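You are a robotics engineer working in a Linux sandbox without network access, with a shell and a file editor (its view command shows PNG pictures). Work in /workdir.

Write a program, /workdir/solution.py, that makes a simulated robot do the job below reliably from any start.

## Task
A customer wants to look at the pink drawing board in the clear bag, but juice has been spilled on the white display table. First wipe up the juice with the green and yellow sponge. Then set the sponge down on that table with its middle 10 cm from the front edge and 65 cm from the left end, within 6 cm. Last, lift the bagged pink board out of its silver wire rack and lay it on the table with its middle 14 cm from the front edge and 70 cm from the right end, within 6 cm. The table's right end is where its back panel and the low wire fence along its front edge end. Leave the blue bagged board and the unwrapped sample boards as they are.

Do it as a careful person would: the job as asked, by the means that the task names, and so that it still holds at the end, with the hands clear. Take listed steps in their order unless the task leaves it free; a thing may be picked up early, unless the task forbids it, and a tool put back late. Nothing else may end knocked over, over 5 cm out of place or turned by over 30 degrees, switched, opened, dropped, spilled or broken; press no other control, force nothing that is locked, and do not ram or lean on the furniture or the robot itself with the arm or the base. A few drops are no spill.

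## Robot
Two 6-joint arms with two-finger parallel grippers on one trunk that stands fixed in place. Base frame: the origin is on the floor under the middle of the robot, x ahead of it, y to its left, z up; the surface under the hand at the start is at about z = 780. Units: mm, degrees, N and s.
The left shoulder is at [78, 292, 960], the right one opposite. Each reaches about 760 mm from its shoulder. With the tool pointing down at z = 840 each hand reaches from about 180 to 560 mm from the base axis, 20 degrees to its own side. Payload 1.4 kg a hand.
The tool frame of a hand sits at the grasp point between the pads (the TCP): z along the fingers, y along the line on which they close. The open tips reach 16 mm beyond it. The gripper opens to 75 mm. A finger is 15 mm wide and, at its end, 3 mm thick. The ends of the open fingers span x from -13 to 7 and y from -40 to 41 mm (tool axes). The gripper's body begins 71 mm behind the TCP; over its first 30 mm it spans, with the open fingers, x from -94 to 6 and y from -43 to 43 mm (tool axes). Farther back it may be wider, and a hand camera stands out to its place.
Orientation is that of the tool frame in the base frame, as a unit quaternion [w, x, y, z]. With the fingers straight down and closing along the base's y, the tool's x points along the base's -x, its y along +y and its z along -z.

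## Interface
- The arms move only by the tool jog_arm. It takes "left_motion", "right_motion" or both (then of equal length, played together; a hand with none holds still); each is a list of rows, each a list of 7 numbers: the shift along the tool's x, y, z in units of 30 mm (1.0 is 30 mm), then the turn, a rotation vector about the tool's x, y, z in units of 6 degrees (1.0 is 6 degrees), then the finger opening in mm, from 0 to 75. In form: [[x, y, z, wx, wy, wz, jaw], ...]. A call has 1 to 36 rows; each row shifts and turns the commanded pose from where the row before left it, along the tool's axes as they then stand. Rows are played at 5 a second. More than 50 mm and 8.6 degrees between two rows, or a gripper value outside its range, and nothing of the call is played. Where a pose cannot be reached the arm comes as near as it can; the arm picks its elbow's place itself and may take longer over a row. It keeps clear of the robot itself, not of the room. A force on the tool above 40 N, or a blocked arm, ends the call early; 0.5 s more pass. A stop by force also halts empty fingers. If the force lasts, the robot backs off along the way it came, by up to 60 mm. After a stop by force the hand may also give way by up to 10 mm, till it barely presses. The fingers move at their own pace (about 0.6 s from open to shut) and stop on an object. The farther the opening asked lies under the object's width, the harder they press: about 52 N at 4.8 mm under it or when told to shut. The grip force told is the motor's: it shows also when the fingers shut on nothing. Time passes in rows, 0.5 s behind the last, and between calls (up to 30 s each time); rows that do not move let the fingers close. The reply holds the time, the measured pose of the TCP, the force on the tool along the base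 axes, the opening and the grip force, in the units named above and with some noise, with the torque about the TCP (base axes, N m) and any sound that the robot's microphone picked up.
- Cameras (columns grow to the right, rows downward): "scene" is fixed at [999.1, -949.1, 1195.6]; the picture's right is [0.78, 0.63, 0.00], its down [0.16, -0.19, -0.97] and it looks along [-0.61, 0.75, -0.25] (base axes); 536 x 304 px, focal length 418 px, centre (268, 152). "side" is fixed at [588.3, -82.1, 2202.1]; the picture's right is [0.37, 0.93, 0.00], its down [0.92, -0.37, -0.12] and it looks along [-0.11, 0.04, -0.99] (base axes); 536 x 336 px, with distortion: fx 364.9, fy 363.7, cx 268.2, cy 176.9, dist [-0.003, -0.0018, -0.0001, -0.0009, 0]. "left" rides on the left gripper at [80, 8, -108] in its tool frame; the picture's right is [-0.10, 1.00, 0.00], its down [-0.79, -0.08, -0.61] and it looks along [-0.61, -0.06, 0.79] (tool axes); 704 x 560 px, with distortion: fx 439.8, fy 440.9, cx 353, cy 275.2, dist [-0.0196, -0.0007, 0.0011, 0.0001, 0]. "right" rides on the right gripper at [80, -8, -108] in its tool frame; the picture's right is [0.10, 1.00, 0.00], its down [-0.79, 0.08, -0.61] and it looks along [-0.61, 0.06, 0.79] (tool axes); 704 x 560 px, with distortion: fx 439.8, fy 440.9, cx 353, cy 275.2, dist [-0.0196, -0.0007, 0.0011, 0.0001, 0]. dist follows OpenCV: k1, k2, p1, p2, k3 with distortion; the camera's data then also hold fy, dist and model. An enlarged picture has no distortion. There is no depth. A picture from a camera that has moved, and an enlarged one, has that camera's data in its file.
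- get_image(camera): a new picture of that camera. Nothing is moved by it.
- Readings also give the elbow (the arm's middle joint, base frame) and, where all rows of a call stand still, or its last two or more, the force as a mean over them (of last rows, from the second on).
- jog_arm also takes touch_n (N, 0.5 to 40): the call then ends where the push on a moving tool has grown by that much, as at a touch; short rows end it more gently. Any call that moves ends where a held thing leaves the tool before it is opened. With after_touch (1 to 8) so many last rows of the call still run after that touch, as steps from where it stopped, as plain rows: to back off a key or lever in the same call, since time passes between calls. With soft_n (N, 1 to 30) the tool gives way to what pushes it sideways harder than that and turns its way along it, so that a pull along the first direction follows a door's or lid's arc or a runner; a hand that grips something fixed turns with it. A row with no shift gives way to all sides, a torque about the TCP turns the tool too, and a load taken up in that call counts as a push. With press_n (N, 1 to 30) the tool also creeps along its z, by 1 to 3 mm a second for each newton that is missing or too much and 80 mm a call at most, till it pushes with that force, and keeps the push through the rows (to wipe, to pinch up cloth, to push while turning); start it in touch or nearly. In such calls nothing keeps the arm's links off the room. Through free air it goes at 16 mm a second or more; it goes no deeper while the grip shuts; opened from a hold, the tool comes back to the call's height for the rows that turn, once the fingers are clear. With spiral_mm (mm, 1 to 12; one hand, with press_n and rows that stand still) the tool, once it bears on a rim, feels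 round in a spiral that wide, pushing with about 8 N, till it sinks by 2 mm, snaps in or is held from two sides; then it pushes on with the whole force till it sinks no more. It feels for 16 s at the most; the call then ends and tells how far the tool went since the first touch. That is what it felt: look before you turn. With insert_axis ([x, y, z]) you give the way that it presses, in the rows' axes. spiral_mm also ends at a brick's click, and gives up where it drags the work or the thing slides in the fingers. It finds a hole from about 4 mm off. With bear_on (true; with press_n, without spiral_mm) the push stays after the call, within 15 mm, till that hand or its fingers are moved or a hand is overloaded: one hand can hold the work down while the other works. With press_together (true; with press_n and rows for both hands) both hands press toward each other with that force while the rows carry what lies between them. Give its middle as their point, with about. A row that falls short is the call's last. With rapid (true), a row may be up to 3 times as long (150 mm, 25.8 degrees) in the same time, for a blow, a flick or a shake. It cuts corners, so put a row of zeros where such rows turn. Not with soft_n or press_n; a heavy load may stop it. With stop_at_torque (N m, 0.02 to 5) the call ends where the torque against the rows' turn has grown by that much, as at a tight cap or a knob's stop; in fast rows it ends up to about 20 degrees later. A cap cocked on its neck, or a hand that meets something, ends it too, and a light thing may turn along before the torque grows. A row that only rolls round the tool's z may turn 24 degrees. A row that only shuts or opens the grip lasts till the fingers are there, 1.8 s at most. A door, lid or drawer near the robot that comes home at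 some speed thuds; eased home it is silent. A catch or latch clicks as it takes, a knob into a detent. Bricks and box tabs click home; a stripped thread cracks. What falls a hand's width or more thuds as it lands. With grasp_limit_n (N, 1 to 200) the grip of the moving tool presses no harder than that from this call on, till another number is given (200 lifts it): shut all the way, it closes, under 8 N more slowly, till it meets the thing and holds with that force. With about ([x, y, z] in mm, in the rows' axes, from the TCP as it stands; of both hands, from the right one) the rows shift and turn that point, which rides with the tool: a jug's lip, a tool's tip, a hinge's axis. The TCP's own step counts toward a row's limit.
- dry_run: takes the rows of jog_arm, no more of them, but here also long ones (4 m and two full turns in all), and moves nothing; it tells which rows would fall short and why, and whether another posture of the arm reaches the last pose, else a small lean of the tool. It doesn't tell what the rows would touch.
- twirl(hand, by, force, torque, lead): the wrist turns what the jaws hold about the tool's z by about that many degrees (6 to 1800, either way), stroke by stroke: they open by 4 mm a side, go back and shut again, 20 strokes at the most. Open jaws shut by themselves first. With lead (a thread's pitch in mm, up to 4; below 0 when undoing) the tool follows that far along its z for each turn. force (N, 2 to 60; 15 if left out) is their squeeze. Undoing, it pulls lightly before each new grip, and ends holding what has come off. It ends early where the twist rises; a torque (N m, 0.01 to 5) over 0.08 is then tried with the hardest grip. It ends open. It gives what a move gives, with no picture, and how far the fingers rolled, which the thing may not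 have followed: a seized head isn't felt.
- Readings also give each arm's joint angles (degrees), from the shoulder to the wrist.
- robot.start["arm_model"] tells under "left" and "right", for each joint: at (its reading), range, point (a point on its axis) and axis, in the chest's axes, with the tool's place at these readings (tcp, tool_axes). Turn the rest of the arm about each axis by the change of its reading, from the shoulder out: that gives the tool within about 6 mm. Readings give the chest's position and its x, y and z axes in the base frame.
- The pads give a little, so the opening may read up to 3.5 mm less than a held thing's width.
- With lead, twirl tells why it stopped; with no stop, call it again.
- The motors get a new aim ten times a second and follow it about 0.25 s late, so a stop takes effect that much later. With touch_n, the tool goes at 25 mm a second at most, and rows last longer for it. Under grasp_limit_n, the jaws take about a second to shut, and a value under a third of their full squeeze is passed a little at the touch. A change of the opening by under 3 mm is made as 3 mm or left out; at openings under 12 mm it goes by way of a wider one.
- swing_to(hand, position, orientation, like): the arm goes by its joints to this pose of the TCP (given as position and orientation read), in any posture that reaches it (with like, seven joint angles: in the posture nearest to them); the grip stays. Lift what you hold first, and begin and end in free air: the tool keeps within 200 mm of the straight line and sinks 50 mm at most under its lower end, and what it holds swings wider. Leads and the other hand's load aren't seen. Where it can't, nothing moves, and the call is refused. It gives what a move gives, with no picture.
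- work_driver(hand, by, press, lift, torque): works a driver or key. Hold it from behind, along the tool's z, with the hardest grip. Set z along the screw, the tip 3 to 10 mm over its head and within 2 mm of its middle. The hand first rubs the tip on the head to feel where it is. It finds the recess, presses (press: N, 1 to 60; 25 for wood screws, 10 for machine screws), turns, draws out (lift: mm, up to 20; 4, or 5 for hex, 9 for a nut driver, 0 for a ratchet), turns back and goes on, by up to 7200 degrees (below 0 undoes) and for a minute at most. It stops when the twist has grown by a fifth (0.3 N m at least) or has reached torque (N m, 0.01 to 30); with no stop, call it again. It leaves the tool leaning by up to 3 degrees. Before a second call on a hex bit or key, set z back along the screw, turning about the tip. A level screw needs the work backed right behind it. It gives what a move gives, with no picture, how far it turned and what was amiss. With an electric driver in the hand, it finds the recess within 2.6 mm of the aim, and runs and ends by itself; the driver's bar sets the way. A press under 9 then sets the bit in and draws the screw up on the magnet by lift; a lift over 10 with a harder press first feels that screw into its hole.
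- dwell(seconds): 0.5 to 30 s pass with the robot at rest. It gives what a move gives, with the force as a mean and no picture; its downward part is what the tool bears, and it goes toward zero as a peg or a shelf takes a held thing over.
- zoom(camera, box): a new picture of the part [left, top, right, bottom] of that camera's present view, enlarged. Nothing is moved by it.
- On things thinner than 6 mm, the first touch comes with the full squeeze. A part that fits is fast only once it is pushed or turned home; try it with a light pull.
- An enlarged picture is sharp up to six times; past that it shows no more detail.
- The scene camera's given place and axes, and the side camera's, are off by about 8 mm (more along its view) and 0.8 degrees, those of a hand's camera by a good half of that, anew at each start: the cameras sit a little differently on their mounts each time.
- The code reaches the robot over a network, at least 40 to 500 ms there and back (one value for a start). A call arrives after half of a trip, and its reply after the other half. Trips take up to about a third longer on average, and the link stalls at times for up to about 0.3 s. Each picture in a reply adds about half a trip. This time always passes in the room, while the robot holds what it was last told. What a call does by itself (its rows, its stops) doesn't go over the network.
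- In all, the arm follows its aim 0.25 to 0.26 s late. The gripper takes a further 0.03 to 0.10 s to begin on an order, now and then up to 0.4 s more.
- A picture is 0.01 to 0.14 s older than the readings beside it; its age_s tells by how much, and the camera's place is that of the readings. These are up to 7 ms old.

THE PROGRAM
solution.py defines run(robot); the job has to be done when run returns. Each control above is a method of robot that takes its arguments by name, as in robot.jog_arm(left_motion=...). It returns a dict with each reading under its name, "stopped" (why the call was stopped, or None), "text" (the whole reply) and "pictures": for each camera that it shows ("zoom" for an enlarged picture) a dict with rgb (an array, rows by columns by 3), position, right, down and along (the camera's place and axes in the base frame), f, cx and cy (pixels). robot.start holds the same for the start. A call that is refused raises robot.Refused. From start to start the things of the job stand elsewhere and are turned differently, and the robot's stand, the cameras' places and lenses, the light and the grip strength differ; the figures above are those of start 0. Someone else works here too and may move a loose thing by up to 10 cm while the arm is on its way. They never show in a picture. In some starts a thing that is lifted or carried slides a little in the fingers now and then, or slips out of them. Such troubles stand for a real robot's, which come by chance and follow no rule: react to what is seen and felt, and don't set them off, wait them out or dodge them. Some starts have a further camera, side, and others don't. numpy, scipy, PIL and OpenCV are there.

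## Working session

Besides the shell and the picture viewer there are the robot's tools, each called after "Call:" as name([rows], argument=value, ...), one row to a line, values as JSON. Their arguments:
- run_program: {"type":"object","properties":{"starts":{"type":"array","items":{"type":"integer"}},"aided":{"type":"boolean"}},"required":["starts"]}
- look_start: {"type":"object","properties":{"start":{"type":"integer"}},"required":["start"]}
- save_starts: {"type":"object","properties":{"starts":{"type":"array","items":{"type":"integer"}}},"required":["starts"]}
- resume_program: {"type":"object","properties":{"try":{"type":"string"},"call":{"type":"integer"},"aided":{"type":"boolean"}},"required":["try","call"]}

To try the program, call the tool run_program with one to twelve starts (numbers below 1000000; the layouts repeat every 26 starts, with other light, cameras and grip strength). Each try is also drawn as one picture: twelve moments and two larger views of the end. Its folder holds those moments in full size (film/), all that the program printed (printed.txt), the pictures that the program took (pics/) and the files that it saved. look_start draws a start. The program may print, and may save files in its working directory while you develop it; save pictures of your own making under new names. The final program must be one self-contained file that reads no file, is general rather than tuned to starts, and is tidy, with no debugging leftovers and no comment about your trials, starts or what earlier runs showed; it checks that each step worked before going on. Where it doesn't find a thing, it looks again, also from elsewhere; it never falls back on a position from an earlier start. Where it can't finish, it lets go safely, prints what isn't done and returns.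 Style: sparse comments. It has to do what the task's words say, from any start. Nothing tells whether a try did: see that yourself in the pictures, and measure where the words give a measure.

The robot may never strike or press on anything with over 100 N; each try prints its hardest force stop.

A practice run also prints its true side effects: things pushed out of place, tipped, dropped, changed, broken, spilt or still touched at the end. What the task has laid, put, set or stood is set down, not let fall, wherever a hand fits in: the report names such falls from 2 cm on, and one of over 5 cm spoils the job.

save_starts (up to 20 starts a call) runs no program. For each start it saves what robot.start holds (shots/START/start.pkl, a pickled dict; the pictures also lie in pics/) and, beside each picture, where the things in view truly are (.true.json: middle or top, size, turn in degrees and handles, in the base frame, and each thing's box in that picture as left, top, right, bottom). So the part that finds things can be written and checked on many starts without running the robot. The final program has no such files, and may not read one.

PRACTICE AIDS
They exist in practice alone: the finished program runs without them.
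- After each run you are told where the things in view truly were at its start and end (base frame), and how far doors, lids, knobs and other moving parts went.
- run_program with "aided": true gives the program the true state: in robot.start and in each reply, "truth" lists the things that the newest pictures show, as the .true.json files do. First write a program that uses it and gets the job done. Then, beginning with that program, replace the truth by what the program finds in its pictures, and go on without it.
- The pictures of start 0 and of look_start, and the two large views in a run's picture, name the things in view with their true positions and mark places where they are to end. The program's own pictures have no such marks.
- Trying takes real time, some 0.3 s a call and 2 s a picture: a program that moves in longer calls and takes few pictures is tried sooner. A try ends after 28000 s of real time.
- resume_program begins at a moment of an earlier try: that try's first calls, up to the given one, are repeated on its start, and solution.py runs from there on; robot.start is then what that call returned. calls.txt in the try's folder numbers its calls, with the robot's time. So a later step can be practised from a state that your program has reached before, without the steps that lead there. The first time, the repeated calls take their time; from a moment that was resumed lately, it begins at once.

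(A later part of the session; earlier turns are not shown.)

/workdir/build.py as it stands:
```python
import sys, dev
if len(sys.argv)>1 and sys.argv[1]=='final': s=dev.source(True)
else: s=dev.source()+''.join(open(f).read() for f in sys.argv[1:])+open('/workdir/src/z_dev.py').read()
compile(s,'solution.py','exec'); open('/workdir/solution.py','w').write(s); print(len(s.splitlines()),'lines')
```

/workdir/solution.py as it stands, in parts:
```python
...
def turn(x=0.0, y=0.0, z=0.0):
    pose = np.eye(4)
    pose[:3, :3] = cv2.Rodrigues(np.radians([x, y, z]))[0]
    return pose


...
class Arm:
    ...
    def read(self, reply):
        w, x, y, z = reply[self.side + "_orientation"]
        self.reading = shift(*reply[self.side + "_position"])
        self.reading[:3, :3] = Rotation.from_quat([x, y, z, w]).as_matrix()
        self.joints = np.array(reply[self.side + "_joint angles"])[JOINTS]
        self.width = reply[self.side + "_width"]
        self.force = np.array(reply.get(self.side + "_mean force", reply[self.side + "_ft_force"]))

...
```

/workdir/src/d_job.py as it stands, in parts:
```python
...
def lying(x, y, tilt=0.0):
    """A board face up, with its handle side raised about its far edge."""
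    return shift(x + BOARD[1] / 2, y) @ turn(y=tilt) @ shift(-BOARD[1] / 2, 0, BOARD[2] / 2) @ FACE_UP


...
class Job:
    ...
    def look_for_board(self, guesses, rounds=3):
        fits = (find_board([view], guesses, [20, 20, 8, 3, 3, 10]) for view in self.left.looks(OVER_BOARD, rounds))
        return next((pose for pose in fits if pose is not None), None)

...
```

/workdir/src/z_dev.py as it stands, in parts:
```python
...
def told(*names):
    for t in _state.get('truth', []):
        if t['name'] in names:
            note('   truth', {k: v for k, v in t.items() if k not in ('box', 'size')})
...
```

```bash
cd /workdir && sed -n 1,480p solution.py
```

```text
"""Wipe up the juice, put the sponge away, and lay the bagged board on the display table."""
from itertools import product

import cv2
import numpy as np
from scipy import ndimage
from scipy.optimize import least_squares
from scipy.spatial.transform import Rotation

TABLE_HEIGHT = 780.0
HOLE_PITCH = 25.0
HOLE_INSET = 29.0
SPONGE = (90.0, 60.0, 32.0)
BOARD = (458.0, 291.0, 36.0)
BOARD_OUTLINE = [(125, 142), (191, 91), (209, 57), (225, -15), (216, -79), (203, -104), (168, -139)]
BOARD_SHELL = 27.0
OPEN = 75.0
JOINTS = [0, 1, 3, 4, 5, 6]
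FINGERTIPS = np.array([[4.5, -40.2, 16.0], [4.5, 40.2, 16.0]])


class Trouble(Exception):
    pass


class Slipped(Trouble):
    pass


# ---------------------------------------------------------------- geometry

def shift(x=0.0, y=0.0, z=0.0):
    pose = np.eye(4)
    pose[:3, 3] = x, y, z
    return pose


def turn(x=0.0, y=0.0, z=0.0):
    pose = np.eye(4)
    pose[:3, :3] = cv2.Rodrigues(np.radians([x, y, z]))[0]
    return pose


def nudge(change):
    return shift(*change[:3]) @ turn(*change[3:])


def axes(x, y, z, origin=(0, 0, 0)):
    return np.vstack([np.column_stack([x, y, z, origin]), [0, 0, 0, 1]]).astype(float)


def inverse(pose):
    return np.linalg.inv(pose)


def apply(pose, points):
    return np.asarray(points, float) @ pose[:3, :3].T + pose[:3, 3]


def difference(a, b):
    """The shift and the turn from pose a to pose b, in a's axes."""
    step = inverse(a) @ b
    return np.r_[step[:3, 3], Rotation.from_matrix(step[:3, :3]).as_rotvec(degrees=True)]


def between(a, b, step, angle):
    change = difference(a, b)
    count = int(max(np.linalg.norm(change[:3]) / step, np.linalg.norm(change[3:]) / angle)) + 1
    return [a @ nudge(change * (k + 1) / count) for k in range(count)]


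DOWN = turn(y=180)


# ---------------------------------------------------------------- cameras

def camera_pose(picture):
    return axes(picture["right"], picture["down"], picture["along"], picture["position"])


class View:
    """A picture of a hand's camera; its place follows the arm's calibration."""

    def __init__(self, arm, picture):
        self.arm, self.rgb = arm, picture["rgb"]
        self.joints = arm.solve(camera_pose(picture) @ inverse(arm.eye), arm.joints)[0]
        self.focal = np.array([picture["f"], picture.get("fy", picture["f"])])
        self.centre = np.array([picture["cx"], picture["cy"]]) - 0.5
        self.dist = np.array(picture.get("dist", np.zeros(5)), float)
        self.size = np.array(self.rgb.shape[1::-1])

    @property
    def pose(self):
        return self.arm.true(self.joints) @ self.arm.eye @ nudge(self.arm.mount)

    def project(self, points, pose=None):
        local = apply(inverse(self.pose if pose is None else pose), points)
        flat = np.clip(local[..., :2] / np.maximum(local[..., 2:], 1e-3), -20, 20)
        x, y = flat[..., 0], flat[..., 1]
        k1, k2, p1, p2, k3 = self.dist
        r = np.minimum(x * x + y * y, 1.5)
        bend = np.stack([2 * p1 * x * y + p2 * (r + 2 * x * x), p1 * (r + 2 * y * y) + 2 * p2 * x * y], -1)
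        return self.centre + self.focal * (flat * (1 + r * (k1 + r * (k2 + r * k3)))[..., None] + bend)

    def on_level(self, pixels, height=0.0):
        flat = ((np.asarray(pixels, float) - self.centre) / self.focal).reshape(-1, 1, 2)
        flat = cv2.undistortPoints(flat, np.eye(3), self.dist).reshape(-1, 2)
        pose = self.pose
        rays = np.c_[flat, np.ones(len(flat))] @ pose[:3, :3].T
        return pose[:3, 3] + rays * ((height - pose[2, 3]) / np.minimum(rays[:, 2:], -1e-3))

    def depths(self, height):
        """For each pixel, the x at which its ray meets a level."""
        pixels = grid(*(np.arange(2, size, 4) for size in self.size))[..., :2].transpose(1, 0, 2)
        coarse = self.on_level(pixels, height)[:, 0].reshape(pixels.shape[:2])
        return cv2.resize(coarse, tuple(self.size.tolist()))

    def sample(self, image, points):
        """The image's values at points in space, and which of the points are in clear sight."""
        pixels = self.project(points).astype(np.float32)
        clear = cv2.remap((~self.arm.hidden).astype(np.uint8), pixels, None, cv2.INTER_NEAREST) > 0
        return cv2.remap(image, pixels, None, cv2.INTER_LINEAR), clear


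def grid(xs, ys, height=0.0):
    return np.stack(np.meshgrid(xs, ys, [height], indexing="ij"), -1)[:, :, 0].astype(float)


# ---------------------------------------------------------------- arms

class Arm:
    """Works in the table's frame: x from its front edge, y to the left, z from its top."""

    def __init__(self, robot, side):
        self.robot, self.side = robot, side
        model, chest = robot.start["arm_model"][side], np.array(robot.start["chest position"])
        self.zero = np.array(model["at"])[JOINTS]
        self.limits = np.array(model["range"])[JOINTS]
        self.twists = []
        for point, axis in zip(np.array(model["point"])[JOINTS] + chest, np.array(model["axis"])[JOINTS]):
            twist = np.zeros((4, 4))
            twist[:3, :3] = np.cross(np.eye(3), axis / np.linalg.norm(axis))
            twist[:3, 3] = -twist[:3, :3] @ point
            self.twists.append(twist)
        self.home = shift(*(model["tcp"] + chest))
        self.home[:3, :3] = Rotation.from_matrix(np.transpose(model["tool_axes"])).as_matrix()
        self.bias, self.mount, self.sag = np.zeros((3, 6))
        self.origin = np.array([0.0, 0.0, TABLE_HEIGHT])
        self.read(robot.start)
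        self.aim, self.jaw, self.least_width = self.joints, min(self.width, OPEN), -OPEN
        self.trail = []
        self.eye = inverse(self.reading) @ camera_pose(robot.start["pictures"][side])

    def forward(self, joints, with_twists=False):
        pose, twists = np.eye(4), []
        for twist, angle in zip(self.twists, np.radians(joints - self.zero)):
            if with_twists:
                twists.append(pose @ twist @ inverse(pose))
            pose = pose @ (np.eye(4) + np.sin(angle) * twist + (1 - np.cos(angle)) * twist @ twist)
        return (pose @ self.home, twists) if with_twists else pose @ self.home

    def true(self, joints):
        return shift(*-self.origin) @ self.forward(joints + self.bias)

    def solve(self, goal, seed):
        """Joint angles for a pose, and whether they reach it."""
        joints = np.array(seed, float)
        for _ in range(30):
            pose, twists = self.forward(joints, True)
            error = np.r_[goal[:3, 3] - pose[:3, 3], 300 * cv2.Rodrigues(goal[:3, :3] @ pose[:3, :3].T)[0].ravel()]
            if np.linalg.norm(error) < 0.05:
                return joints, True
            slope = np.array([np.r_[t[:3] @ pose[:, 3], 300 * t[[2, 0, 1], [1, 2, 0]]] for t in twists])
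            change = np.degrees(np.linalg.solve(slope @ slope.T + 25 * np.eye(6), slope @ error))
            joints += change / max(1, np.abs(change).max() / 15)
        return joints, False

    def room(self, joints):
        return np.minimum(joints - self.limits[:, 0], self.limits[:, 1] - joints).min()

    def posture(self, goal, seed=None):
        """The command for a true pose, and the degrees left to the nearest joint limit."""
        joints, reached = self.solve(shift(*self.origin) @ goal, (self.aim if seed is None else seed) + self.bias - self.sag)
        joints = joints - self.bias + self.sag
        return joints, self.room(joints) if reached else -99.0

    def read(self, reply):
        w, x, y, z = reply[self.side + "_orientation"]
        self.reading = shift(*reply[self.side + "_position"])
        self.reading[:3, :3] = Rotation.from_quat([x, y, z, w]).as_matrix()
        self.joints = np.array(reply[self.side + "_joint angles"])[JOINTS]
        self.width = reply[self.side + "_width"]
        self.force = np.array(reply.get(self.side + "_mean force", reply[self.side + "_ft_force"]))

    @property
    def pose(self):
        return self.true(self.joints)

    @property
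    def target(self):
        return self.true(self.aim - self.sag)

    def play(self, postures, **options):
        """Returns why the motion was stopped, or None."""
        for first in range(0, len(postures), 36):
            part = postures[first:first + 36]
            poses = [self.forward(joints) for joints in [self.aim] + part]
            rows = [(difference(a, b) / [30, 30, 30, 6, 6, 6]).tolist() + [float(self.jaw)]
                    for a, b in zip(poses, poses[1:])]
            reply = self.robot.jog_arm(**{self.side + "_motion": rows}, **options)
            self.read(reply)
            self.aim = part[-1]
            stopped = reply["stopped"] or ("out of reach" if "out of reach" in reply["text"] else None)
            if stopped:
                self.aim = self.joints + self.sag
                return stopped
            self.trail += part
        return None

    def plan(self, goals, step, angle):
        postures, last = [self.aim], self.target
        for goal in goals:
            for pose in between(last, goal, step, angle):
                joints, room = self.posture(pose, postures[-1])
                if room < min(0.5, self.room(self.aim) - 1):
                    raise Trouble("a pose is out of the %s arm's reach" % self.side)
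                postures.append(joints)
            last = goal
        return postures[1:]

    def move(self, *goals, step=30, angle=6, **options):
        self.expect_free(self.play(self.plan(goals, step, angle), **options))

    def swing(self, joints, step=42, angle=7.5):
        way = np.linspace(self.aim, joints, 201)
        postures, last = [], self.forward(self.aim)
        for here, ahead in zip(way, way[1:]):
            change = difference(last, self.forward(ahead))
            if np.linalg.norm(change[:3]) > step or np.linalg.norm(change[3:]) > angle:
                postures.append(here)
                last = self.forward(here)
        self.expect_free(self.play(postures + [way[-1]]))

    def settle(self, goal, tolerance=2.0, tries=3):
        """Takes up the joints' sag, in free air."""
        for _ in range(tries):
            error = difference(goal, self.pose)
            if np.linalg.norm(error[:3]) < tolerance and np.linalg.norm(error[3:]) < tolerance:
                return
            self.sag = self.aim - self.joints
            self.move(goal, step=10, angle=3)

    def grip(self, opening, least_width=-OPEN, **options):
        self.jaw, self.least_width = opening, least_width
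        self.play([self.aim] * 3, **options)

    def expect_free(self, stopped):
        if self.width < self.least_width or "left the tool" in (stopped or ""):
            raise Slipped("the %s hand lost what it held" % self.side)
        if stopped:
            raise Trouble("the %s arm was stopped: %s" % (self.side, stopped))

    def look(self):
        return View(self, self.robot.get_image(camera=self.side)["pictures"][self.side])

    def looks(self, postures, rounds=3):
        """Views from the given postures, then from others beside them."""
        for aside in (0, 8, -8)[:rounds]:
            for joints in postures:
                self.swing(np.add(joints, [aside, -abs(aside) / 2, 0, 0, 0, 0]))
                yield self.look()


# ---------------------------------------------------------------- calibration on the table's holes

def dark_spots(view):
    grey = cv2.cvtColor(view.rgb, cv2.COLOR_RGB2GRAY)
    ground = cv2.medianBlur(grey, 31).astype(np.float32)
    dark = np.clip(1 - cv2.GaussianBlur(grey.astype(np.float32), (0, 0), 0.7) / np.maximum(ground, 1), 0, 1)
    mask = (dark > 0.2) & (ground > 0.55 * np.percentile(ground, 90))
    _, labels, stats, _ = cv2.connectedComponentsWithStats(mask.astype(np.uint8))
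    corner, size, area = stats[:, :2], stats[:, 2:4], stats[:, 4]
    good = (area >= 3) & (area < 400) & (area > 0.45 * size.prod(1)) & (size.max(1) < 3 * size.min(1))
    good &= (corner > 0).all(1) & (corner + size < view.size).all(1)
    return np.reshape(ndimage.center_of_mass(dark, labels, np.flatnonzero(good)), (-1, 2))[:, ::-1]


def row_model(row, points):
    """Where the hole of a given number lies, for evenly spaced holes seen in perspective."""
    k, places = np.array(list(row), float), points[list(row.values())]
    middle = places.mean(0)
    terms = np.c_[np.kron(np.c_[np.ones_like(k), k], np.eye(2)), -((places - middle) * k[:, None]).ravel()]
    fit = np.linalg.lstsq(np.r_[terms, [[0, 0, 0, 0, 40]]], np.r_[(places - middle).ravel(), 0], rcond=None)[0]
    return lambda number: middle + (fit[:2] + fit[2:4] * number) / (1 + fit[4] * number)


def follow_row(points, first, second):
    row = {0: first, 1: second}
    for way, number in ((1, 1), (-1, 0)):
        missed = 0
        while missed < (7 if len(row) > 5 else 1):
            number += way
            distance = np.linalg.norm(points - row_model(row, points)(number), axis=1)
            if distance.min() < 2.2:
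                row[number], missed = distance.argmin(), 0
            else:
                missed += 1
    return row


def hole_row(view):
    """Running numbers and pixels of the holes along the table's front edge."""
    pixels = dark_spots(view)
    if len(pixels) < 8:
        return None
    points = view.on_level(pixels)[:, :2]
    near = np.linalg.norm(points - view.pose[:2, 3], axis=1) < 800
    pixels, points = pixels[near], points[near]
    steps = points[None] - points[:, None]
    length = np.linalg.norm(steps, axis=2)
    rows, used = [], set()
    for first, second in zip(*np.nonzero((np.abs(length / HOLE_PITCH - 1) < 0.3) & (steps[..., 1] > 0.9 * length))):
        row = {} if first in used else follow_row(points, first, second)
        if len(row) >= 8 and len(row) > 0.6 * np.ptp(list(row)):
            used |= set(row.values())
            rows.append(row)
    if not rows:
        return None
    # the shelf below has holes too, nearer to the robot
    front = max(points[list(row.values()), 0].mean() for row in rows)
    row = max((row for row in rows if points[list(row.values()), 0].mean() > front - 40), key=len)
    return np.array(list(row)), pixels[list(row.values())]


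def gripper_mask(views):
    brightest = cv2.GaussianBlur(np.max([view.rgb.max(2) for view in views], 0), (0, 0), 0.8)
    level = (np.percentile(brightest, 80) + np.percentile(brightest, 10)) / 2
    dark = cv2.morphologyEx((brightest < level).astype(np.uint8), cv2.MORPH_OPEN, np.ones((3, 3)))
    labels = cv2.connectedComponents(dark)[1]
    return np.isin(labels, labels[-3]) & (labels > 0)


def fingertip_pixels(view, mask):
    tips = []
    for column, _ in view.project(FINGERTIPS, view.arm.eye).astype(int):
        rows, columns = np.nonzero(mask[:, column - 70:column + 70])
        tip = rows < rows.min() + 6
        tips.append([columns[tip].mean() + column - 70, rows.min() - 0.5])
    return np.array(tips)


def calibrate(arm, views):
    """Fits the joints' bias, the camera's mount and the table's place to the holes and the fingertips."""
    arm.bias, arm.mount, arm.origin = np.zeros(6), np.zeros(6), np.array([0.0, 0.0, TABLE_HEIGHT])
    seen = [(view, *row) for view, row in zip(views, map(hole_row, views)) if row]
    depths = np.array([view.on_level(pixels)[:, 0].mean() for view, _, pixels in seen])
    seen = [row for row, depth in zip(seen, depths) if abs(depth - np.median(depths)) < 70]
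    if len(seen) < 4:
        return False
    mask = gripper_mask(views)
    tips = fingertip_pixels(views[0], mask)
    arm.hidden = cv2.dilate(mask.astype(np.uint8), np.ones((9, 9))) > 0
    spread = np.array([3, 1, 1, 2.5, 2.5, 2.5, 5, 5, 5, 0.5, 0.5, 0.5])

    def residuals(values, tie):
        arm.bias, arm.mount = values[:6], values[6:12]
        front, rise, phase = values[12:15]
        arm.origin = np.array([front, 0, TABLE_HEIGHT + rise])
        errors = [values[:12] / spread, [rise / 5]]
        errors.append((views[0].project(FINGERTIPS, arm.eye @ nudge(arm.mount)) - tips).ravel() / 2)
        for (view, numbers, pixels), first in zip(seen, values[15:]):
            holes = np.outer(first + numbers * HOLE_PITCH, [0, 1, 0]) + [HOLE_INSET, 0, 0]
            errors.append((view.project(holes) - pixels).ravel() / (0.3 * np.sqrt(len(numbers))))
            errors.append([tie * np.sin((first - phase) * np.pi / HOLE_PITCH)])
        return np.concatenate(errors)

    firsts = [np.mean(view.on_level(pixels)[:, 1] - numbers * HOLE_PITCH) for view, numbers, pixels in seen]
    values = np.r_[np.zeros(12), arm.origin[0] + np.median(depths) - HOLE_INSET, 0, 0, firsts]
    values = least_squares(residuals, values, args=(0,), loss="soft_l1", f_scale=2).x
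    values[14] = np.angle(np.exp(2j * np.pi * values[15:] / HOLE_PITCH).sum()) * HOLE_PITCH / (2 * np.pi)
    fit = least_squares(residuals, values, args=(7,), loss="soft_l1", f_scale=2)
    residuals(fit.x, 0)
    return fit.cost < 25 * len(seen)


# ---------------------------------------------------------------- finding things

def colours(view):
    """Hue (degrees), saturation and brightness, with the table's white as the reference."""
    pixels = view.rgb[::4, ::4].reshape(-1, 3).astype(np.float32)
    plain = pixels[pixels.min(1) > 0.75 * pixels.max(1)]
    white = np.median(plain[plain.sum(1) >= np.percentile(plain.sum(1), 70)], axis=0)
    return cv2.cvtColor(cv2.GaussianBlur(view.rgb.astype(np.float32) / white, (0, 0), 0.8), cv2.COLOR_RGB2HSV)


def tinted(hsv, hues, saturation, brightness=(0.1, 9)):
    return (((hsv[..., 0] - hues[0]) % 360 < (hues[1] - hues[0]) % 360) & (hsv[..., 1] > saturation)
            & (hsv[..., 2] > brightness[0]) & (hsv[..., 2] < brightness[1]))


def tidy(mask):
    return ndimage.binary_closing(ndimage.binary_opening(mask, np.ones((3, 3))), np.ones((5, 5)))


def blobs(mask, least):
    count, labels, stats, _ = cv2.connectedComponentsWithStats(mask.astype(np.uint8))
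    return [labels == k for k in 1 + np.argsort(-stats[1:, 4]) if stats[k, 4] >= least]


def table_end(view, way, depths):
    """The y at which the white top gives way to something darker, going outward from the camera."""
    ys = view.pose[1, 3] + way * np.arange(0, 700, 2.0)
    grey, clear = view.sample(view.rgb.mean(2), grid(np.arange(*depths, 3.0), ys))
    shown = clear.mean(0) > 0.5
    profile = np.array([np.median(grey[clear[:, k], k]) if shown[k] else np.nan for k in range(len(ys))])
    windows = np.lib.stride_tricks.sliding_window_view(profile, 13)
    drop = np.nan_to_num(1 - np.median(windows[:, 8:], axis=1) / np.median(windows[:, :5], axis=1))
    steps = np.flatnonzero(drop > 0.05)
    if not len(steps):
        return None
    first = steps[0] + 4
    return ys[first + np.nanargmin(np.diff(profile[first:first + 10]))] + way


def juice(view, xs, ys, saturation):
    """Which points of a patch of the table are wet, and which are in clear sight."""
    hsv = colours(view)
    wet, clear = view.sample(tinted(hsv, (15, 43), saturation, (0.6, 9)).astype(np.float32), grid(xs, ys))
    return cv2.morphologyEx(((wet > 0.5) & clear).astype(np.uint8), cv2.MORPH_OPEN, np.ones((3, 3))) > 0, clear


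def find_spill(view):
    xs, ys = np.arange(10, 280, 2.0), np.arange(-300, 800, 2.0)
    wet, clear = juice(view, xs, ys, 0.12)
    for blob in blobs(wet, 150)[:1]:
        if clear[ndimage.binary_dilation(blob, iterations=4)].all():
            return grid(xs, ys)[blob]
    return None


def rim(view, blob):
    """Pixels on a blob's outer edge that are not cut off by the gripper or the picture's border."""
    contour = max(cv2.findContours(blob.astype(np.uint8), cv2.RETR_EXTERNAL, cv2.CHAIN_APPROX_NONE)[0], key=len)[:, 0]
    free = ndimage.binary_erosion(~view.arm.hidden, iterations=4)[contour[:, 1], contour[:, 0]]
    outer = outside(contour, contour) > -1.5
    pixels = contour[free & outer].astype(float)
    return pixels[::len(pixels) // 120 + 1]


def outside(pixels, corners):
    """How far each pixel lies outside the convex hull of the corners."""
    hull = corners[cv2.convexHull(np.float32(corners), returnPoints=False)[:, 0]].astype(float)
    sides = np.roll(hull, -1, axis=0) - hull
    normals = sides[:, ::-1] * [1, -1] / np.maximum(np.linalg.norm(sides, axis=1, keepdims=True), 1e-9)
    return (pixels @ normals.T - (normals * hull).sum(1)).max(1)


def slab(outline, thickness):
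    """The corners of a flat body from the right half of its outline."""
    return np.array([[side * x, y, face * thickness / 2] for x, y in outline for side in (1, -1) for face in (1, -1)])


def fit_body(corners, rims, guess, spread):
    """The pose at which a convex body's outline meets the rims seen, and each pixel's miss in mm."""
    cameras = [view.pose for view, _ in rims]
    scales = [np.linalg.norm(camera[:3, 3] - guess[:3, 3]) / view.focal[0] for camera, (view, _) in zip(cameras, rims)]

    def misses(values):
        body = apply(guess @ nudge(values * spread), corners)
        return np.concatenate([scale * (outside(pixels, view.project(body, camera)) + 0.5)
                               for (view, pixels), camera, scale in zip(rims, cameras, scales)])

    values = np.zeros(6)
    for loss in ("soft_l1", "cauchy"):
        values = least_squares(lambda v: np.r_[misses(v), 2 * v], values, loss=loss, f_scale=2, max_nfev=40).x
    return guess @ nudge(values * spread), np.abs(misses(values))


def filled(view, blob, body):
    """The share of a body's outline that a blob fills, and the share that is in sight."""
```

```bash
cd /workdir && sed -n 481,948p solution.py
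```

```text
    outline = cv2.convexHull(view.project(body).astype(np.int32))
    shown = (cv2.fillConvexPoly(np.zeros(blob.shape, np.uint8), outline, 1) > 0) & ~view.arm.hidden
    return (blob & shown).sum() / max(shown.sum(), 1), shown.sum() / max(cv2.contourArea(outline), 1)


def find_sponge(view):
    """The sponge's pose (x along its length) and its width and height as it lies."""
    hsv = colours(view)
    green = tinted(hsv, (85, 160), 0.2, (0.1, 0.7))
    mask = (green | tinted(hsv, (42, 85), 0.35, (0.1, 1.0))) & (view.depths(0) > -30) & (view.depths(SPONGE[2]) < 400)
    found = []
    for blob in blobs(tidy(mask) & ~view.arm.hidden, 500)[:8]:
        points = view.on_level(np.argwhere(blob)[::7, ::-1], SPONGE[2] / 2)[:, :2]
        middle, sides, angle = cv2.minAreaRect(np.float32(points))
        pixels = rim(view, blob)
        if not (-15 < middle[0] < 330 and 30 < min(sides) and max(sides) < 170 and len(pixels) > 30):
            continue
        for width, height in (SPONGE[1:], SPONGE[:0:-1]):
            x, y = SPONGE[0] / 2, width / 2
            corners = slab([(x, y - 4), (x - 4, y), (x, 4 - y), (x - 4, -y)], height)
            for yaw in (angle, angle + 90):
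                guess = shift(*middle, height / 2) @ turn(z=yaw)
                pose, misses = fit_body(corners, [(view, pixels)], guess, np.array([50, 50, 0, 0, 0, 45]))
                misfit = np.percentile(misses, 70)
                share, shown = filled(view, blob, apply(pose, corners))
                if misfit < 3.5 and share > 0.75 and shown > 0.7:
                    found.append((misfit + (height > width), pose, width, height))
    return min(found, key=lambda fit: fit[0])[1:] if found else None


def pink(view):
    return tidy(tinted(colours(view), (300, 352), 0.25))


def edge_width(view):
    """How many pixels wide the edge of the board in the hand appears."""
    band = cv2.morphologyEx(pink(view)[:200].astype(np.uint8), cv2.MORPH_OPEN, np.ones((17, 9)))
    return np.median([np.ptp(np.flatnonzero(row)) if row.any() else 1 for row in band])


def find_board(views, guesses, spread):
    """The board's pose (x along its length, y to its handle, z out of its back), or None."""
    corners = slab(BOARD_OUTLINE, BOARD_SHELL) + [0, 0, (BOARD[2] - BOARD_SHELL) / 2]
    masks = [pink(view) for view in views]
    guesses = np.array(guesses)
    pose = guesses[np.argmax(sum(contrast(view, mask, guesses) for view, mask in zip(views, masks)))]
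    for gate in (35, 12):
        rims = [(view, rim_near(view, mask, apply(pose, corners), gate)) for view, mask in zip(views, masks)]
        rims = [(view, pixels) for view, pixels in rims if len(pixels) >= 30]
        if len(rims) < len(views):
            return None
        pose, misses = fit_body(corners, rims, pose, np.array(spread, float))
    score = contrast(views[0], masks[0], pose[None])[0]
    return pose if np.median(misses) < 3.5 and score > 0.4 else None


def contrast(view, mask, poses):
    """For each pose, how much more of the mask lies just inside the board's outline than just outside."""
    ring = np.array(BOARD_OUTLINE + [(-x, y) for x, y in BOARD_OUTLINE[::-1]], float)
    ring = np.vstack(np.linspace(ring, np.roll(ring, 1, axis=0), 3, endpoint=False))
    score = 0
    for sign, margin in ((1, -15), (-1, 35)):
        points = np.c_[ring * (1 + 2 * margin / np.array(BOARD[:2])), np.zeros(len(ring))]
        values, clear = view.sample(mask.astype(np.float32), points @ poses[:, :3, :3].transpose(0, 2, 1) + poses[:, None, :3, 3])
        score = score + sign * (values * clear).mean(1)
    return score


def rim_near(view, mask, body, gate):
    """Pixels on the mask's outer edges that lie within some millimetres of a body's outline."""
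    contours = cv2.findContours(mask.astype(np.uint8), cv2.RETR_EXTERNAL, cv2.CHAIN_APPROX_NONE)[0]
    pixels = np.vstack([np.zeros((0, 1, 2), int), *contours])[:, 0]
    free = ndimage.binary_erosion(~view.arm.hidden, iterations=4)[pixels[:, 1], pixels[:, 0]]
    scale = np.linalg.norm(view.pose[:3, 3] - body.mean(0)) / view.focal[0]
    pixels = pixels[free & (np.abs(outside(pixels, view.project(body))) * scale < gate)].astype(float)
    return pixels[::len(pixels) // 150 + 1]


# ---------------------------------------------------------------- the job

PARK = {"left": (-60, 0, 90, 70, 90, 0), "right": (0, -25, 80, 80, 90, 0)}
SURVEY = {
    "left": [(-60, 30, 50, 70, 90, -10), (-40, 20, 65, 75, 110, -10), (-35, 15, 85, 75, 75, -65),
             (50, 0, 100, 60, 115, -95), (25, 25, 75, 75, 100, 55), (10, 20, 85, 75, 100, -15),
             (0, -10, 90, 80, 90, 0)],
    "right": [(-35, -15, 80, 80, 60, 110), (-25, 0, 55, 82, 90, 0), (25, -30, 75, 75, 75, -100),
              (45, 30, 60, 70, 110, -75), (55, 5, 95, 45, 110, -95), (45, -15, 85, 82, 90, 0),
              (55, 0, 85, 82, 90, 55), (45, 10, 100, 50, 75, 95), (20, 0, 75, 80, 65, 30)],
}
OVER_TABLE = [(0, -15, 97, 80, 90, 0), (25, -15, 92, 80, 90, 0), (-20, -15, 97, 80, 90, 0)]
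OVER_SPILL = [(45, -15, 85, 82, 90, 0)]
OVER_RACK = [(-35, -15, 80, 80, 60, 110), (35, -10, 85, 80, 135, -110)]
OVER_BOARD = [(45, -10, 60, 80, 115, -110), (20, -10, 65, 80, 100, -110)]
TURNING_OVER = (20, -12, 70, 50, 105, 10)
LAYING = (60, 30, 95, 0, 140, -55)

FACE_UP = axes([0, -1, 0], [-1, 0, 0], [0, 0, -1])
EDGE_ON = axes([1, 0, 0], [0, 0, 1], [0, -1, 0])
SPONGE_LEAN = 30
GRASP_DEPTH = 45
HANDLE = shift(-8, BOARD[1] / 2 - GRASP_DEPTH) @ EDGE_ON
OVERHANG = 19
# these aims lead the hand, which sags under the load
LIFT = [((22, 10, 70), 5), ((25, 35, 170), 8), ((0, 55, 235), 24)]
WITHDRAWAL = [(20, 5, 4), (40, 14, 12), (55, 28, 21), (62, 70, 28)]


def leaning(heading, lean):
    """The tool leaning outward from straight down, with its camera on the near side."""
    return turn(z=heading) @ turn(y=-lean) @ DOWN


def racked(lean):
    """A board that leans towards the robot, handle up."""
    return turn(y=-lean) @ axes([0, 1, 0], [0, 0, 1], [1, 0, 0])


def lying(x, y, tilt=0.0):
    """A board face up, with its handle side raised about its far edge."""
    return shift(x + BOARD[1] / 2, y) @ turn(y=tilt) @ shift(-BOARD[1] / 2, 0, BOARD[2] / 2) @ FACE_UP


def poking(x, y, z):
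    """The shut fingers with their tips at a point, one above the other."""
    return shift(x, y, z) @ turn(z=25) @ turn(y=50) @ FACE_UP @ EDGE_ON @ shift(z=-16)


def pivoted(pose, angle):
    """The pose pitched down about its own point."""
    return shift(*pose[:3, 3]) @ turn(y=angle) @ shift(*-pose[:3, 3]) @ pose


def heading_of(pose):
    return np.degrees(np.arctan2(pose[1, 0], pose[0, 0]))


def first(results, missing):
    for result in results:
        if result is not None:
            return result
    raise Trouble(missing + " was not found")


def raise_hand(arm):
    arm.jaw = OPEN
    place = shift(*arm.pose[:3, 3])
    if place[2, 3] < 170:
        arm.move(shift(35, 0, 60) @ place @ leaning(0, 15), shift(0, 0, 220) @ place @ leaning(0, 45))
    arm.swing(np.r_[arm.joints[0], PARK[arm.side][1:]])
    arm.swing(PARK[arm.side])


def survey(arm, way, depths):
    """Calibrates the arm on the table's front edge and returns the y of the table's end on its side."""
    postures, views = SURVEY[arm.side], []
    for view in arm.looks(postures):
        views.append(view)
        if len(views) % len(postures) == 0 and calibrate(arm, views):
            outward = views[0::len(postures)] + views[1::len(postures)]
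            ends = np.sort([end for end in (table_end(view, way, depths) for view in outward) if end is not None])
            if len(ends) > 1 and np.diff(ends).min() < 25:
                return ends[np.diff(ends).argmin():][:2].mean()
    raise Trouble("the table's front edge and %s end were not found" % arm.side)


class Job:
    def __init__(self, robot):
        self.left, self.right = Arm(robot, "left"), Arm(robot, "right")
        self.sponge_depth = None

    def measure_table(self):
        raise_hand(self.right)
        raise_hand(self.left)
        self.board_goal = np.array([140.0, survey(self.right, -1, (400, 740)) + 700])
        self.right.swing(PARK["right"])
        self.sponge_goal = np.array([100.0, survey(self.left, 1, (45, 200)) - 650])

    # ------------------------------------------------------------ sponge

    def look_for_sponge(self):
        return first(map(find_sponge, self.left.looks(OVER_TABLE)), "the sponge")

    def sponge_grasp(self, pose, height):
        """The grasp across the sponge that suits the wrist best, and the posture over it."""
        options = []
        for heading, roll in product((heading_of(pose), heading_of(pose) + 180), (0, 10, -10, 20, -20)):
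            grasp = shift(*pose[:2, 3], height - 9 + abs(roll) / 3) @ leaning(heading, SPONGE_LEAN) @ turn(x=roll)
            low, room = self.left.posture(grasp, np.array([0, 45, 65, 70, 90, 0.0]))
            high, more_room = self.left.posture(grasp @ shift(z=-110), low)
            options.append((min(room, more_room, 5) - abs(roll) / 8 - abs(low[5]) / 100, grasp, high))
        merit, grasp, high = max(options, key=lambda option: option[0])
        if merit < -2:
            raise Trouble("the sponge is out of reach")
        return grasp, high

    def reach_sponge(self, sponge):
        """Brings the open fingers round the sponge; False if it is no longer where it was seen."""
        arm = self.left
        grasp, hover = self.sponge_grasp(*sponge[::2])
        arm.swing(hover)
        for back in (45, 0):
            sponge = find_sponge(arm.look())
            if sponge is None:
                break
            seen, grasp = grasp, self.sponge_grasp(*sponge[::2])[0]
            change = np.abs(difference(seen, grasp))
            if change[:3].max() > 25 or change[3:].max() > 20:
                break
            arm.move(grasp @ shift(z=-back), step=15)
            if back == 0:
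                self.sponge_depth = grasp[2, 3]
                return True
            arm.settle(arm.target)
        arm.sag = np.zeros(6)
        arm.swing(hover)
        return False

    def pick_up_sponge(self):
        arm = self.left
        for _ in range(6):
            if self.reach_sponge(self.look_for_sponge()):
                arm.grip(0, least_width=8, grasp_limit_n=12)
                arm.grip(0, least_width=8)
                arm.sag = np.zeros(6)
                arm.move(shift(max(60 - arm.target[0, 3], 0), 0, 30) @ arm.target, step=15)
                return
        raise Trouble("the sponge could not be picked up")

    def release_sponge(self):
        """Draws the open fingers off slowly and sees that the sponge has not snagged on one."""
        arm = self.left
        arm.grip(OPEN)
        self.sponge_depth, down = None, arm.target
        for _ in range(3):
            arm.move(down, down @ shift(z=-70), step=6)
            sponge = find_sponge(arm.look())
            if sponge is not None and np.linalg.norm(sponge[0][:2, 3] - down[:2, 3]) < 25:
                break
        arm.move(shift(z=40) @ arm.target)

    def with_sponge(self, action):
        """Does something with the sponge in hand, picking it up again if it slips."""
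        for _ in range(6):
            try:
                if self.sponge_depth is None:
                    self.pick_up_sponge()
                return action()
            except Slipped:
                self.release_sponge()
        raise Trouble("the sponge keeps slipping")

    def sponge_at(self, x, y, lift):
        return shift(x, y, self.sponge_depth + lift) @ leaning(-10, SPONGE_LEAN)

    def strokes(self, wet):
        low, high = wet.min(0), wet.max(0)
        lanes = np.linspace(low[0] + 5, high[0] - 25, int((high[0] - low[0]) / 25) + 2)
        for x in np.clip(lanes, 50, 215):
            self.left.move(self.sponge_at(x, high[1] + 50, 30))
            self.left.move(self.sponge_at(x, high[1] + 50, -20), self.sponge_at(x, low[1] - 35, -20),
                           self.sponge_at(x, low[1] - 35, 30), step=15)
        self.left.move(self.sponge_at(*self.sponge_goal, 30))

    def juice_left(self, wet):
        """The points that are still wet in and round a patch."""
        xs = np.arange(max(wet[:, 0].min() - 50, 5), min(wet[:, 0].max() + 50, 280), 2.0)
        ys = np.arange(wet[:, 1].min() - 90, wet[:, 1].max() + 60, 2.0)
        for view in self.right.looks(OVER_SPILL):
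            left_over, clear = juice(view, xs, ys, 0.08)
            if clear.mean() > 0.9:
                self.right.swing(PARK["right"])
                return grid(xs, ys)[left_over]
        raise Trouble("the wiped patch could not be seen")

    def wipe(self):
        spill = wet = first(map(find_spill, self.left.looks(OVER_TABLE)), "the spill")
        for _ in range(4):
            self.with_sponge(lambda: self.strokes(wet))
            wet = self.juice_left(spill)
            if len(wet) < 25:
                return
        raise Trouble("some juice is left")

    def set_sponge_down(self):
        for _ in range(5):
            if self.sponge_depth is None and np.linalg.norm(self.look_for_sponge()[0][:2, 3] - self.sponge_goal) < 30:
                return
            self.with_sponge(lambda: self.left.move(*(self.sponge_at(*self.sponge_goal, z) for z in (30, -8)), step=12))
            self.release_sponge()
        raise Trouble("the sponge does not stay in its place")

    # ------------------------------------------------------------ board

    def look_in_rack(self):
        guesses = [shift(x, y) @ racked(lean) @ shift(0, BOARD[1] / 2, BOARD[2] / 2)
                   for x in range(40, 240, 15) for y in range(-620, -200, 20) for lean in range(15, 55, 10)]
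        for view in self.right.looks(OVER_RACK):
            pose = find_board([view], guesses, [30, 30, 30, 10, 10, 10])
            if pose is not None:
                return view, pose
        raise Trouble("the bagged board was not found in its rack")

    def reach_board(self):
        """Brings the open fingers round the board's handle; None if it is no longer where it was seen."""
        arm = self.right
        overview, board = self.look_in_rack()
        hover, room = arm.posture(board @ HANDLE @ shift(z=-GRASP_DEPTH - 103), np.array([-45, -15, 100, 65, 65, 50.0]))
        if room < 1:
            raise Trouble("the board is out of reach")
        arm.swing(hover)
        for back in (GRASP_DEPTH + 43, 0):
            board = find_board([overview, arm.look()], [board], [15, 15, 15, 5, 5, 5])
            if board is None:
                break
            arm.move(board @ HANDLE @ shift(z=-back), step=15)
            if back == 0:
                return board
            arm.settle(arm.target)
        arm.sag = np.zeros(6)
        arm.swing(hover)
        return None

    def slide_since(self, width):
        """How far the board has slid out of the fingers since its edge appeared that wide."""
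        return (-self.right.eye[2, 3] - GRASP_DEPTH) * (width / edge_width(self.right.look()) - 1)

    def lift_board(self):
        """Lifts the board clear of the rack; if it slides in the fingers, stands it back and takes it deeper."""
        arm = self.right
        grasp = first((self.reach_board() for _ in range(4)), "a steady hold on the board") @ HANDLE
        arm.grip(0, least_width=20, grasp_limit_n=200)
        width = edge_width(arm.look())
        for _ in range(4):
            arm.sag, arm.trail, way = np.zeros(6), [arm.aim], [grasp]
            for step, lean in LIFT:
                way.append(shift(*step) @ pivoted(grasp, -lean))
                arm.move(way[-1], step=15)
                slid = self.slide_since(width)
                if slid > 14:
                    break
            else:
                return
            arm.move(*(pose @ shift(z=-min(0.85 * slid, 45)) for pose in way[::-1]), step=12)
            arm.grip(50)
            arm.move(grasp @ shift(z=5), step=8)
            if self.slide_since(width) > 14:
                raise Slipped("the board has shifted in its rack")
            arm.grip(0, least_width=20)
        raise Trouble("the board keeps sliding in the fingers")

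    def look_for_board(self, guesses, rounds=3):
        fits = (find_board([view], guesses, [20, 20, 8, 3, 3, 10]) for view in self.left.looks(OVER_BOARD, rounds))
        return next((pose for pose in fits if pose is not None), None)

    def hold_on_board(self):
        """The tool's pose on the board, which may have slid or swivelled on the way."""
        tool = self.right.pose
        board = self.look_for_board([tool @ nudge([u, 0, v, 0, angle, 0]) @ inverse(HANDLE)
                                     for u in range(-90, 91, 15) for v in (0, 20, 40) for angle in range(-40, 41, 10)])
        if board is None:
            return HANDLE
        held = inverse(board) @ tool
        return shift(*held[:2, 3]) @ turn(z=heading_of(held)) @ EDGE_ON

    def lower_board(self):
        """Lays the board beside the fence, with its handle over the front edge to leave room for the lower finger."""
        arm, y = self.right, self.board_goal[1] + 22
        arm.swing(TURNING_OVER, step=25, angle=5)
        hover = shift(-10, 0, 130) @ lying(HANDLE[1, 3] - OVERHANG, y, 20) @ HANDLE
        # dipping the bag's header card lets it fall back if it has flopped over
        arm.swing(arm.posture(shift(z=60) @ hover @ turn(z=-20), np.array(LAYING, float))[0], step=25, angle=5)
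        arm.play([arm.aim] * 6)
        arm.move(hover, step=15, angle=4)
        held = self.hold_on_board()
        x = held[1, 3] - OVERHANG
        arm.move(shift(z=30) @ lying(x, y, 20) @ held, step=15)
        arm.move(lying(x, y, 16) @ held, step=8)
        # a slack grip lets the board pivot flat between the fingers
        arm.grip(0, grasp_limit_n=4)
        arm.move(*(pivoted(lying(x, y, tilt) @ held, slack) for tilt, slack in ((10, 9), (5, 17), (0, 25))), step=8)
        arm.grip(OPEN)
        flat = shift(z=-4) @ arm.target
        arm.settle(flat, tries=2)
        arm.move(*(shift(-back, 0, up) @ pivoted(flat, pitch) for back, up, pitch in WITHDRAWAL), step=8, angle=4)
        arm.sag = np.zeros(6)

    def board_on_table(self):
        board = self.look_for_board([lying(x, self.board_goal[1] + y) @ turn(z=yaw) for x in range(35, 200, 15)
                                     for y in range(-100, 150, 15) for yaw in range(-30, 31, 10)])
        return board

    def slide_board_in(self, board):
        """Pushes the board in by its edge, on a line through its centre of weight."""
        arm, depth = self.right, self.board_goal[0] - 10
        slope = np.clip((self.board_goal[1] - board[1, 3]) / max(depth - board[0, 3], 1), -0.35, 0.35)
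        offset = np.clip(HANDLE[0, 3] + slope * BOARD[1] / 2 - 5 * (heading_of(board) + 90), -75, 75)
        tip = apply(board, [offset, BOARD[1] / 2, 0])[:2]
        arm.grip(0, grasp_limit_n=20)
        behind = min(tip[0], -OVERHANG - GRASP_DEPTH) - 20
        arm.move(poking(behind, tip[1], 62), poking(behind, tip[1], 20), step=15)
        arm.settle(arm.target, tries=1)
        for _ in range(4):
            if board is None or board[0, 3] > depth - 5:
                break
            tip += (depth - board[0, 3]) * np.array([1, 1.6 * slope])
            arm.move(poking(*tip, 20), step=6)
            board = self.board_on_table()
        arm.sag = np.zeros(6)
        arm.move(poking(*tip - [35, 0], 37))

    def clear_right_hand(self):
        arm = self.right
        arm.jaw, arm.least_width = arm.width, -OPEN
        if arm.pose[2, 3] < 170:
            arm.move(shift(z=180 - arm.pose[2, 3]) @ arm.pose)
        elif arm.pose[2, 3] < 320:
            arm.move(arm.pose @ shift(z=-60))
        arm.jaw = OPEN
        arm.swing(TURNING_OVER)

    def lay_board(self):
        self.left.swing(OVER_BOARD[0])
        for _ in range(3):
            try:
                self.lift_board()
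                self.lower_board()
            except Slipped:
                self.clear_right_hand()
            board = self.board_on_table()
            if board is not None:
                self.slide_board_in(board)
                break
        self.clear_right_hand()
        board = self.board_on_table()
        if board is None or np.linalg.norm(board[:2, 3] - self.board_goal) > 50:
            raise Trouble("the board is not seen in its place")

    # ------------------------------------------------------------ giving up

    def let_go(self):
        """Puts down what is still held: the sponge on the table, the board back in its rack."""
        if self.sponge_depth is not None:
            x, y = self.left.pose[:2, 3]
            self.left.least_width = -OPEN
            self.left.move(self.sponge_at(np.clip(x, 50, 140), y, 0), step=12)
            self.release_sponge()
        arm = self.right
        if arm.width > arm.least_width > 0:
            arm.play(arm.trail[::-1])
            arm.grip(OPEN)
        self.clear_right_hand()


def run(robot):
    job = Job(robot)
    steps = [("find the table's edges", job.measure_table), ("wipe up the juice", job.wipe),
             ("set the sponge down", job.set_sponge_down), ("lay the board on the table", job.lay_board),
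             ("check the sponge's place", job.set_sponge_down)]
    for number, (_, step) in enumerate(steps):
        try:
            step()
        except (Trouble, robot.Refused) as trouble:
            print("Not done: %s (%s)." % (", ".join(name for name, _ in steps[number:]), trouble))
            try:
                job.let_go()
            except (Trouble, robot.Refused) as trouble:
                print("The hands are not clear (%s)." % trouble)
            return
```

```bash
cd /workdir && grep -n -A8 "def board_on_table" src/d_job.py; python - <<'E'
import re,ast
s=open('solution.py').read()
t=ast.parse(s)
names=[n.name for n in ast.walk(t) if isinstance(n,(ast.FunctionDef,ast.ClassDef))]+[x.id for n in t.body if isinstance(n,ast.Assign) for x in n.targets if isinstance(x,ast.Name)]
for n in names:
    if len(re.findall(r'\b'+n+r'\b',s))<2: print('unused',n)
print(max(len(l) for l in s.splitlines()))
E
python -m pyflakes solution.py 2>&1 | head
```

```text
335:    def board_on_table(self):
336-        board = self.look_for_board([lying(x, self.board_goal[1] + y) @ turn(z=yaw) for x in range(35, 200, 15)
337-                                     for y in range(-100, 150, 15) for yaw in range(-30, 31, 10)])
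338-        told('bagged drawing board')  #DBG
339-        return board
340-
341-    def slide_board_in(self, board):
342-        """Pushes the board in by its edge, on a line through its centre of weight."""
343-        arm, depth = self.right, self.board_goal[0] - 10
unused run
130
python3.13: No module named pyflakes
```

```bash
cd /workdir && cp -r src src_run040 && python - <<'E'
p='src/d_job.py'
s=open(p).read()
s=s.replace("""        board = self.look_for_board([lying(x, self.board_goal[1] + y) @ turn(z=yaw) for x in range(35, 200, 15)
                                     for y in range(-100, 150, 15) for yaw in range(-30, 31, 10)])
        told('bagged drawing board')  #DBG
        return board
""","""        return self.look_for_board([lying(x, self.board_goal[1] + y) @ turn(z=yaw) for x in range(35, 200, 15)
                                    for y in range(-100, 150, 15) for yaw in range(-30, 31, 10)])
""")
open(p,'w').write(s)
E
python build.py final && grep -n -A4 "def board_on_table" solution.py && cp solution.py final_v1.py
```

```text
947 lines
867:    def board_on_table(self):
868-        return self.look_for_board([lying(x, self.board_goal[1] + y) @ turn(z=yaw) for x in range(35, 200, 15)
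869-                                    for y in range(-100, 150, 15) for yaw in range(-30, 31, 10)])
870-
871-    def slide_board_in(self, board):
```

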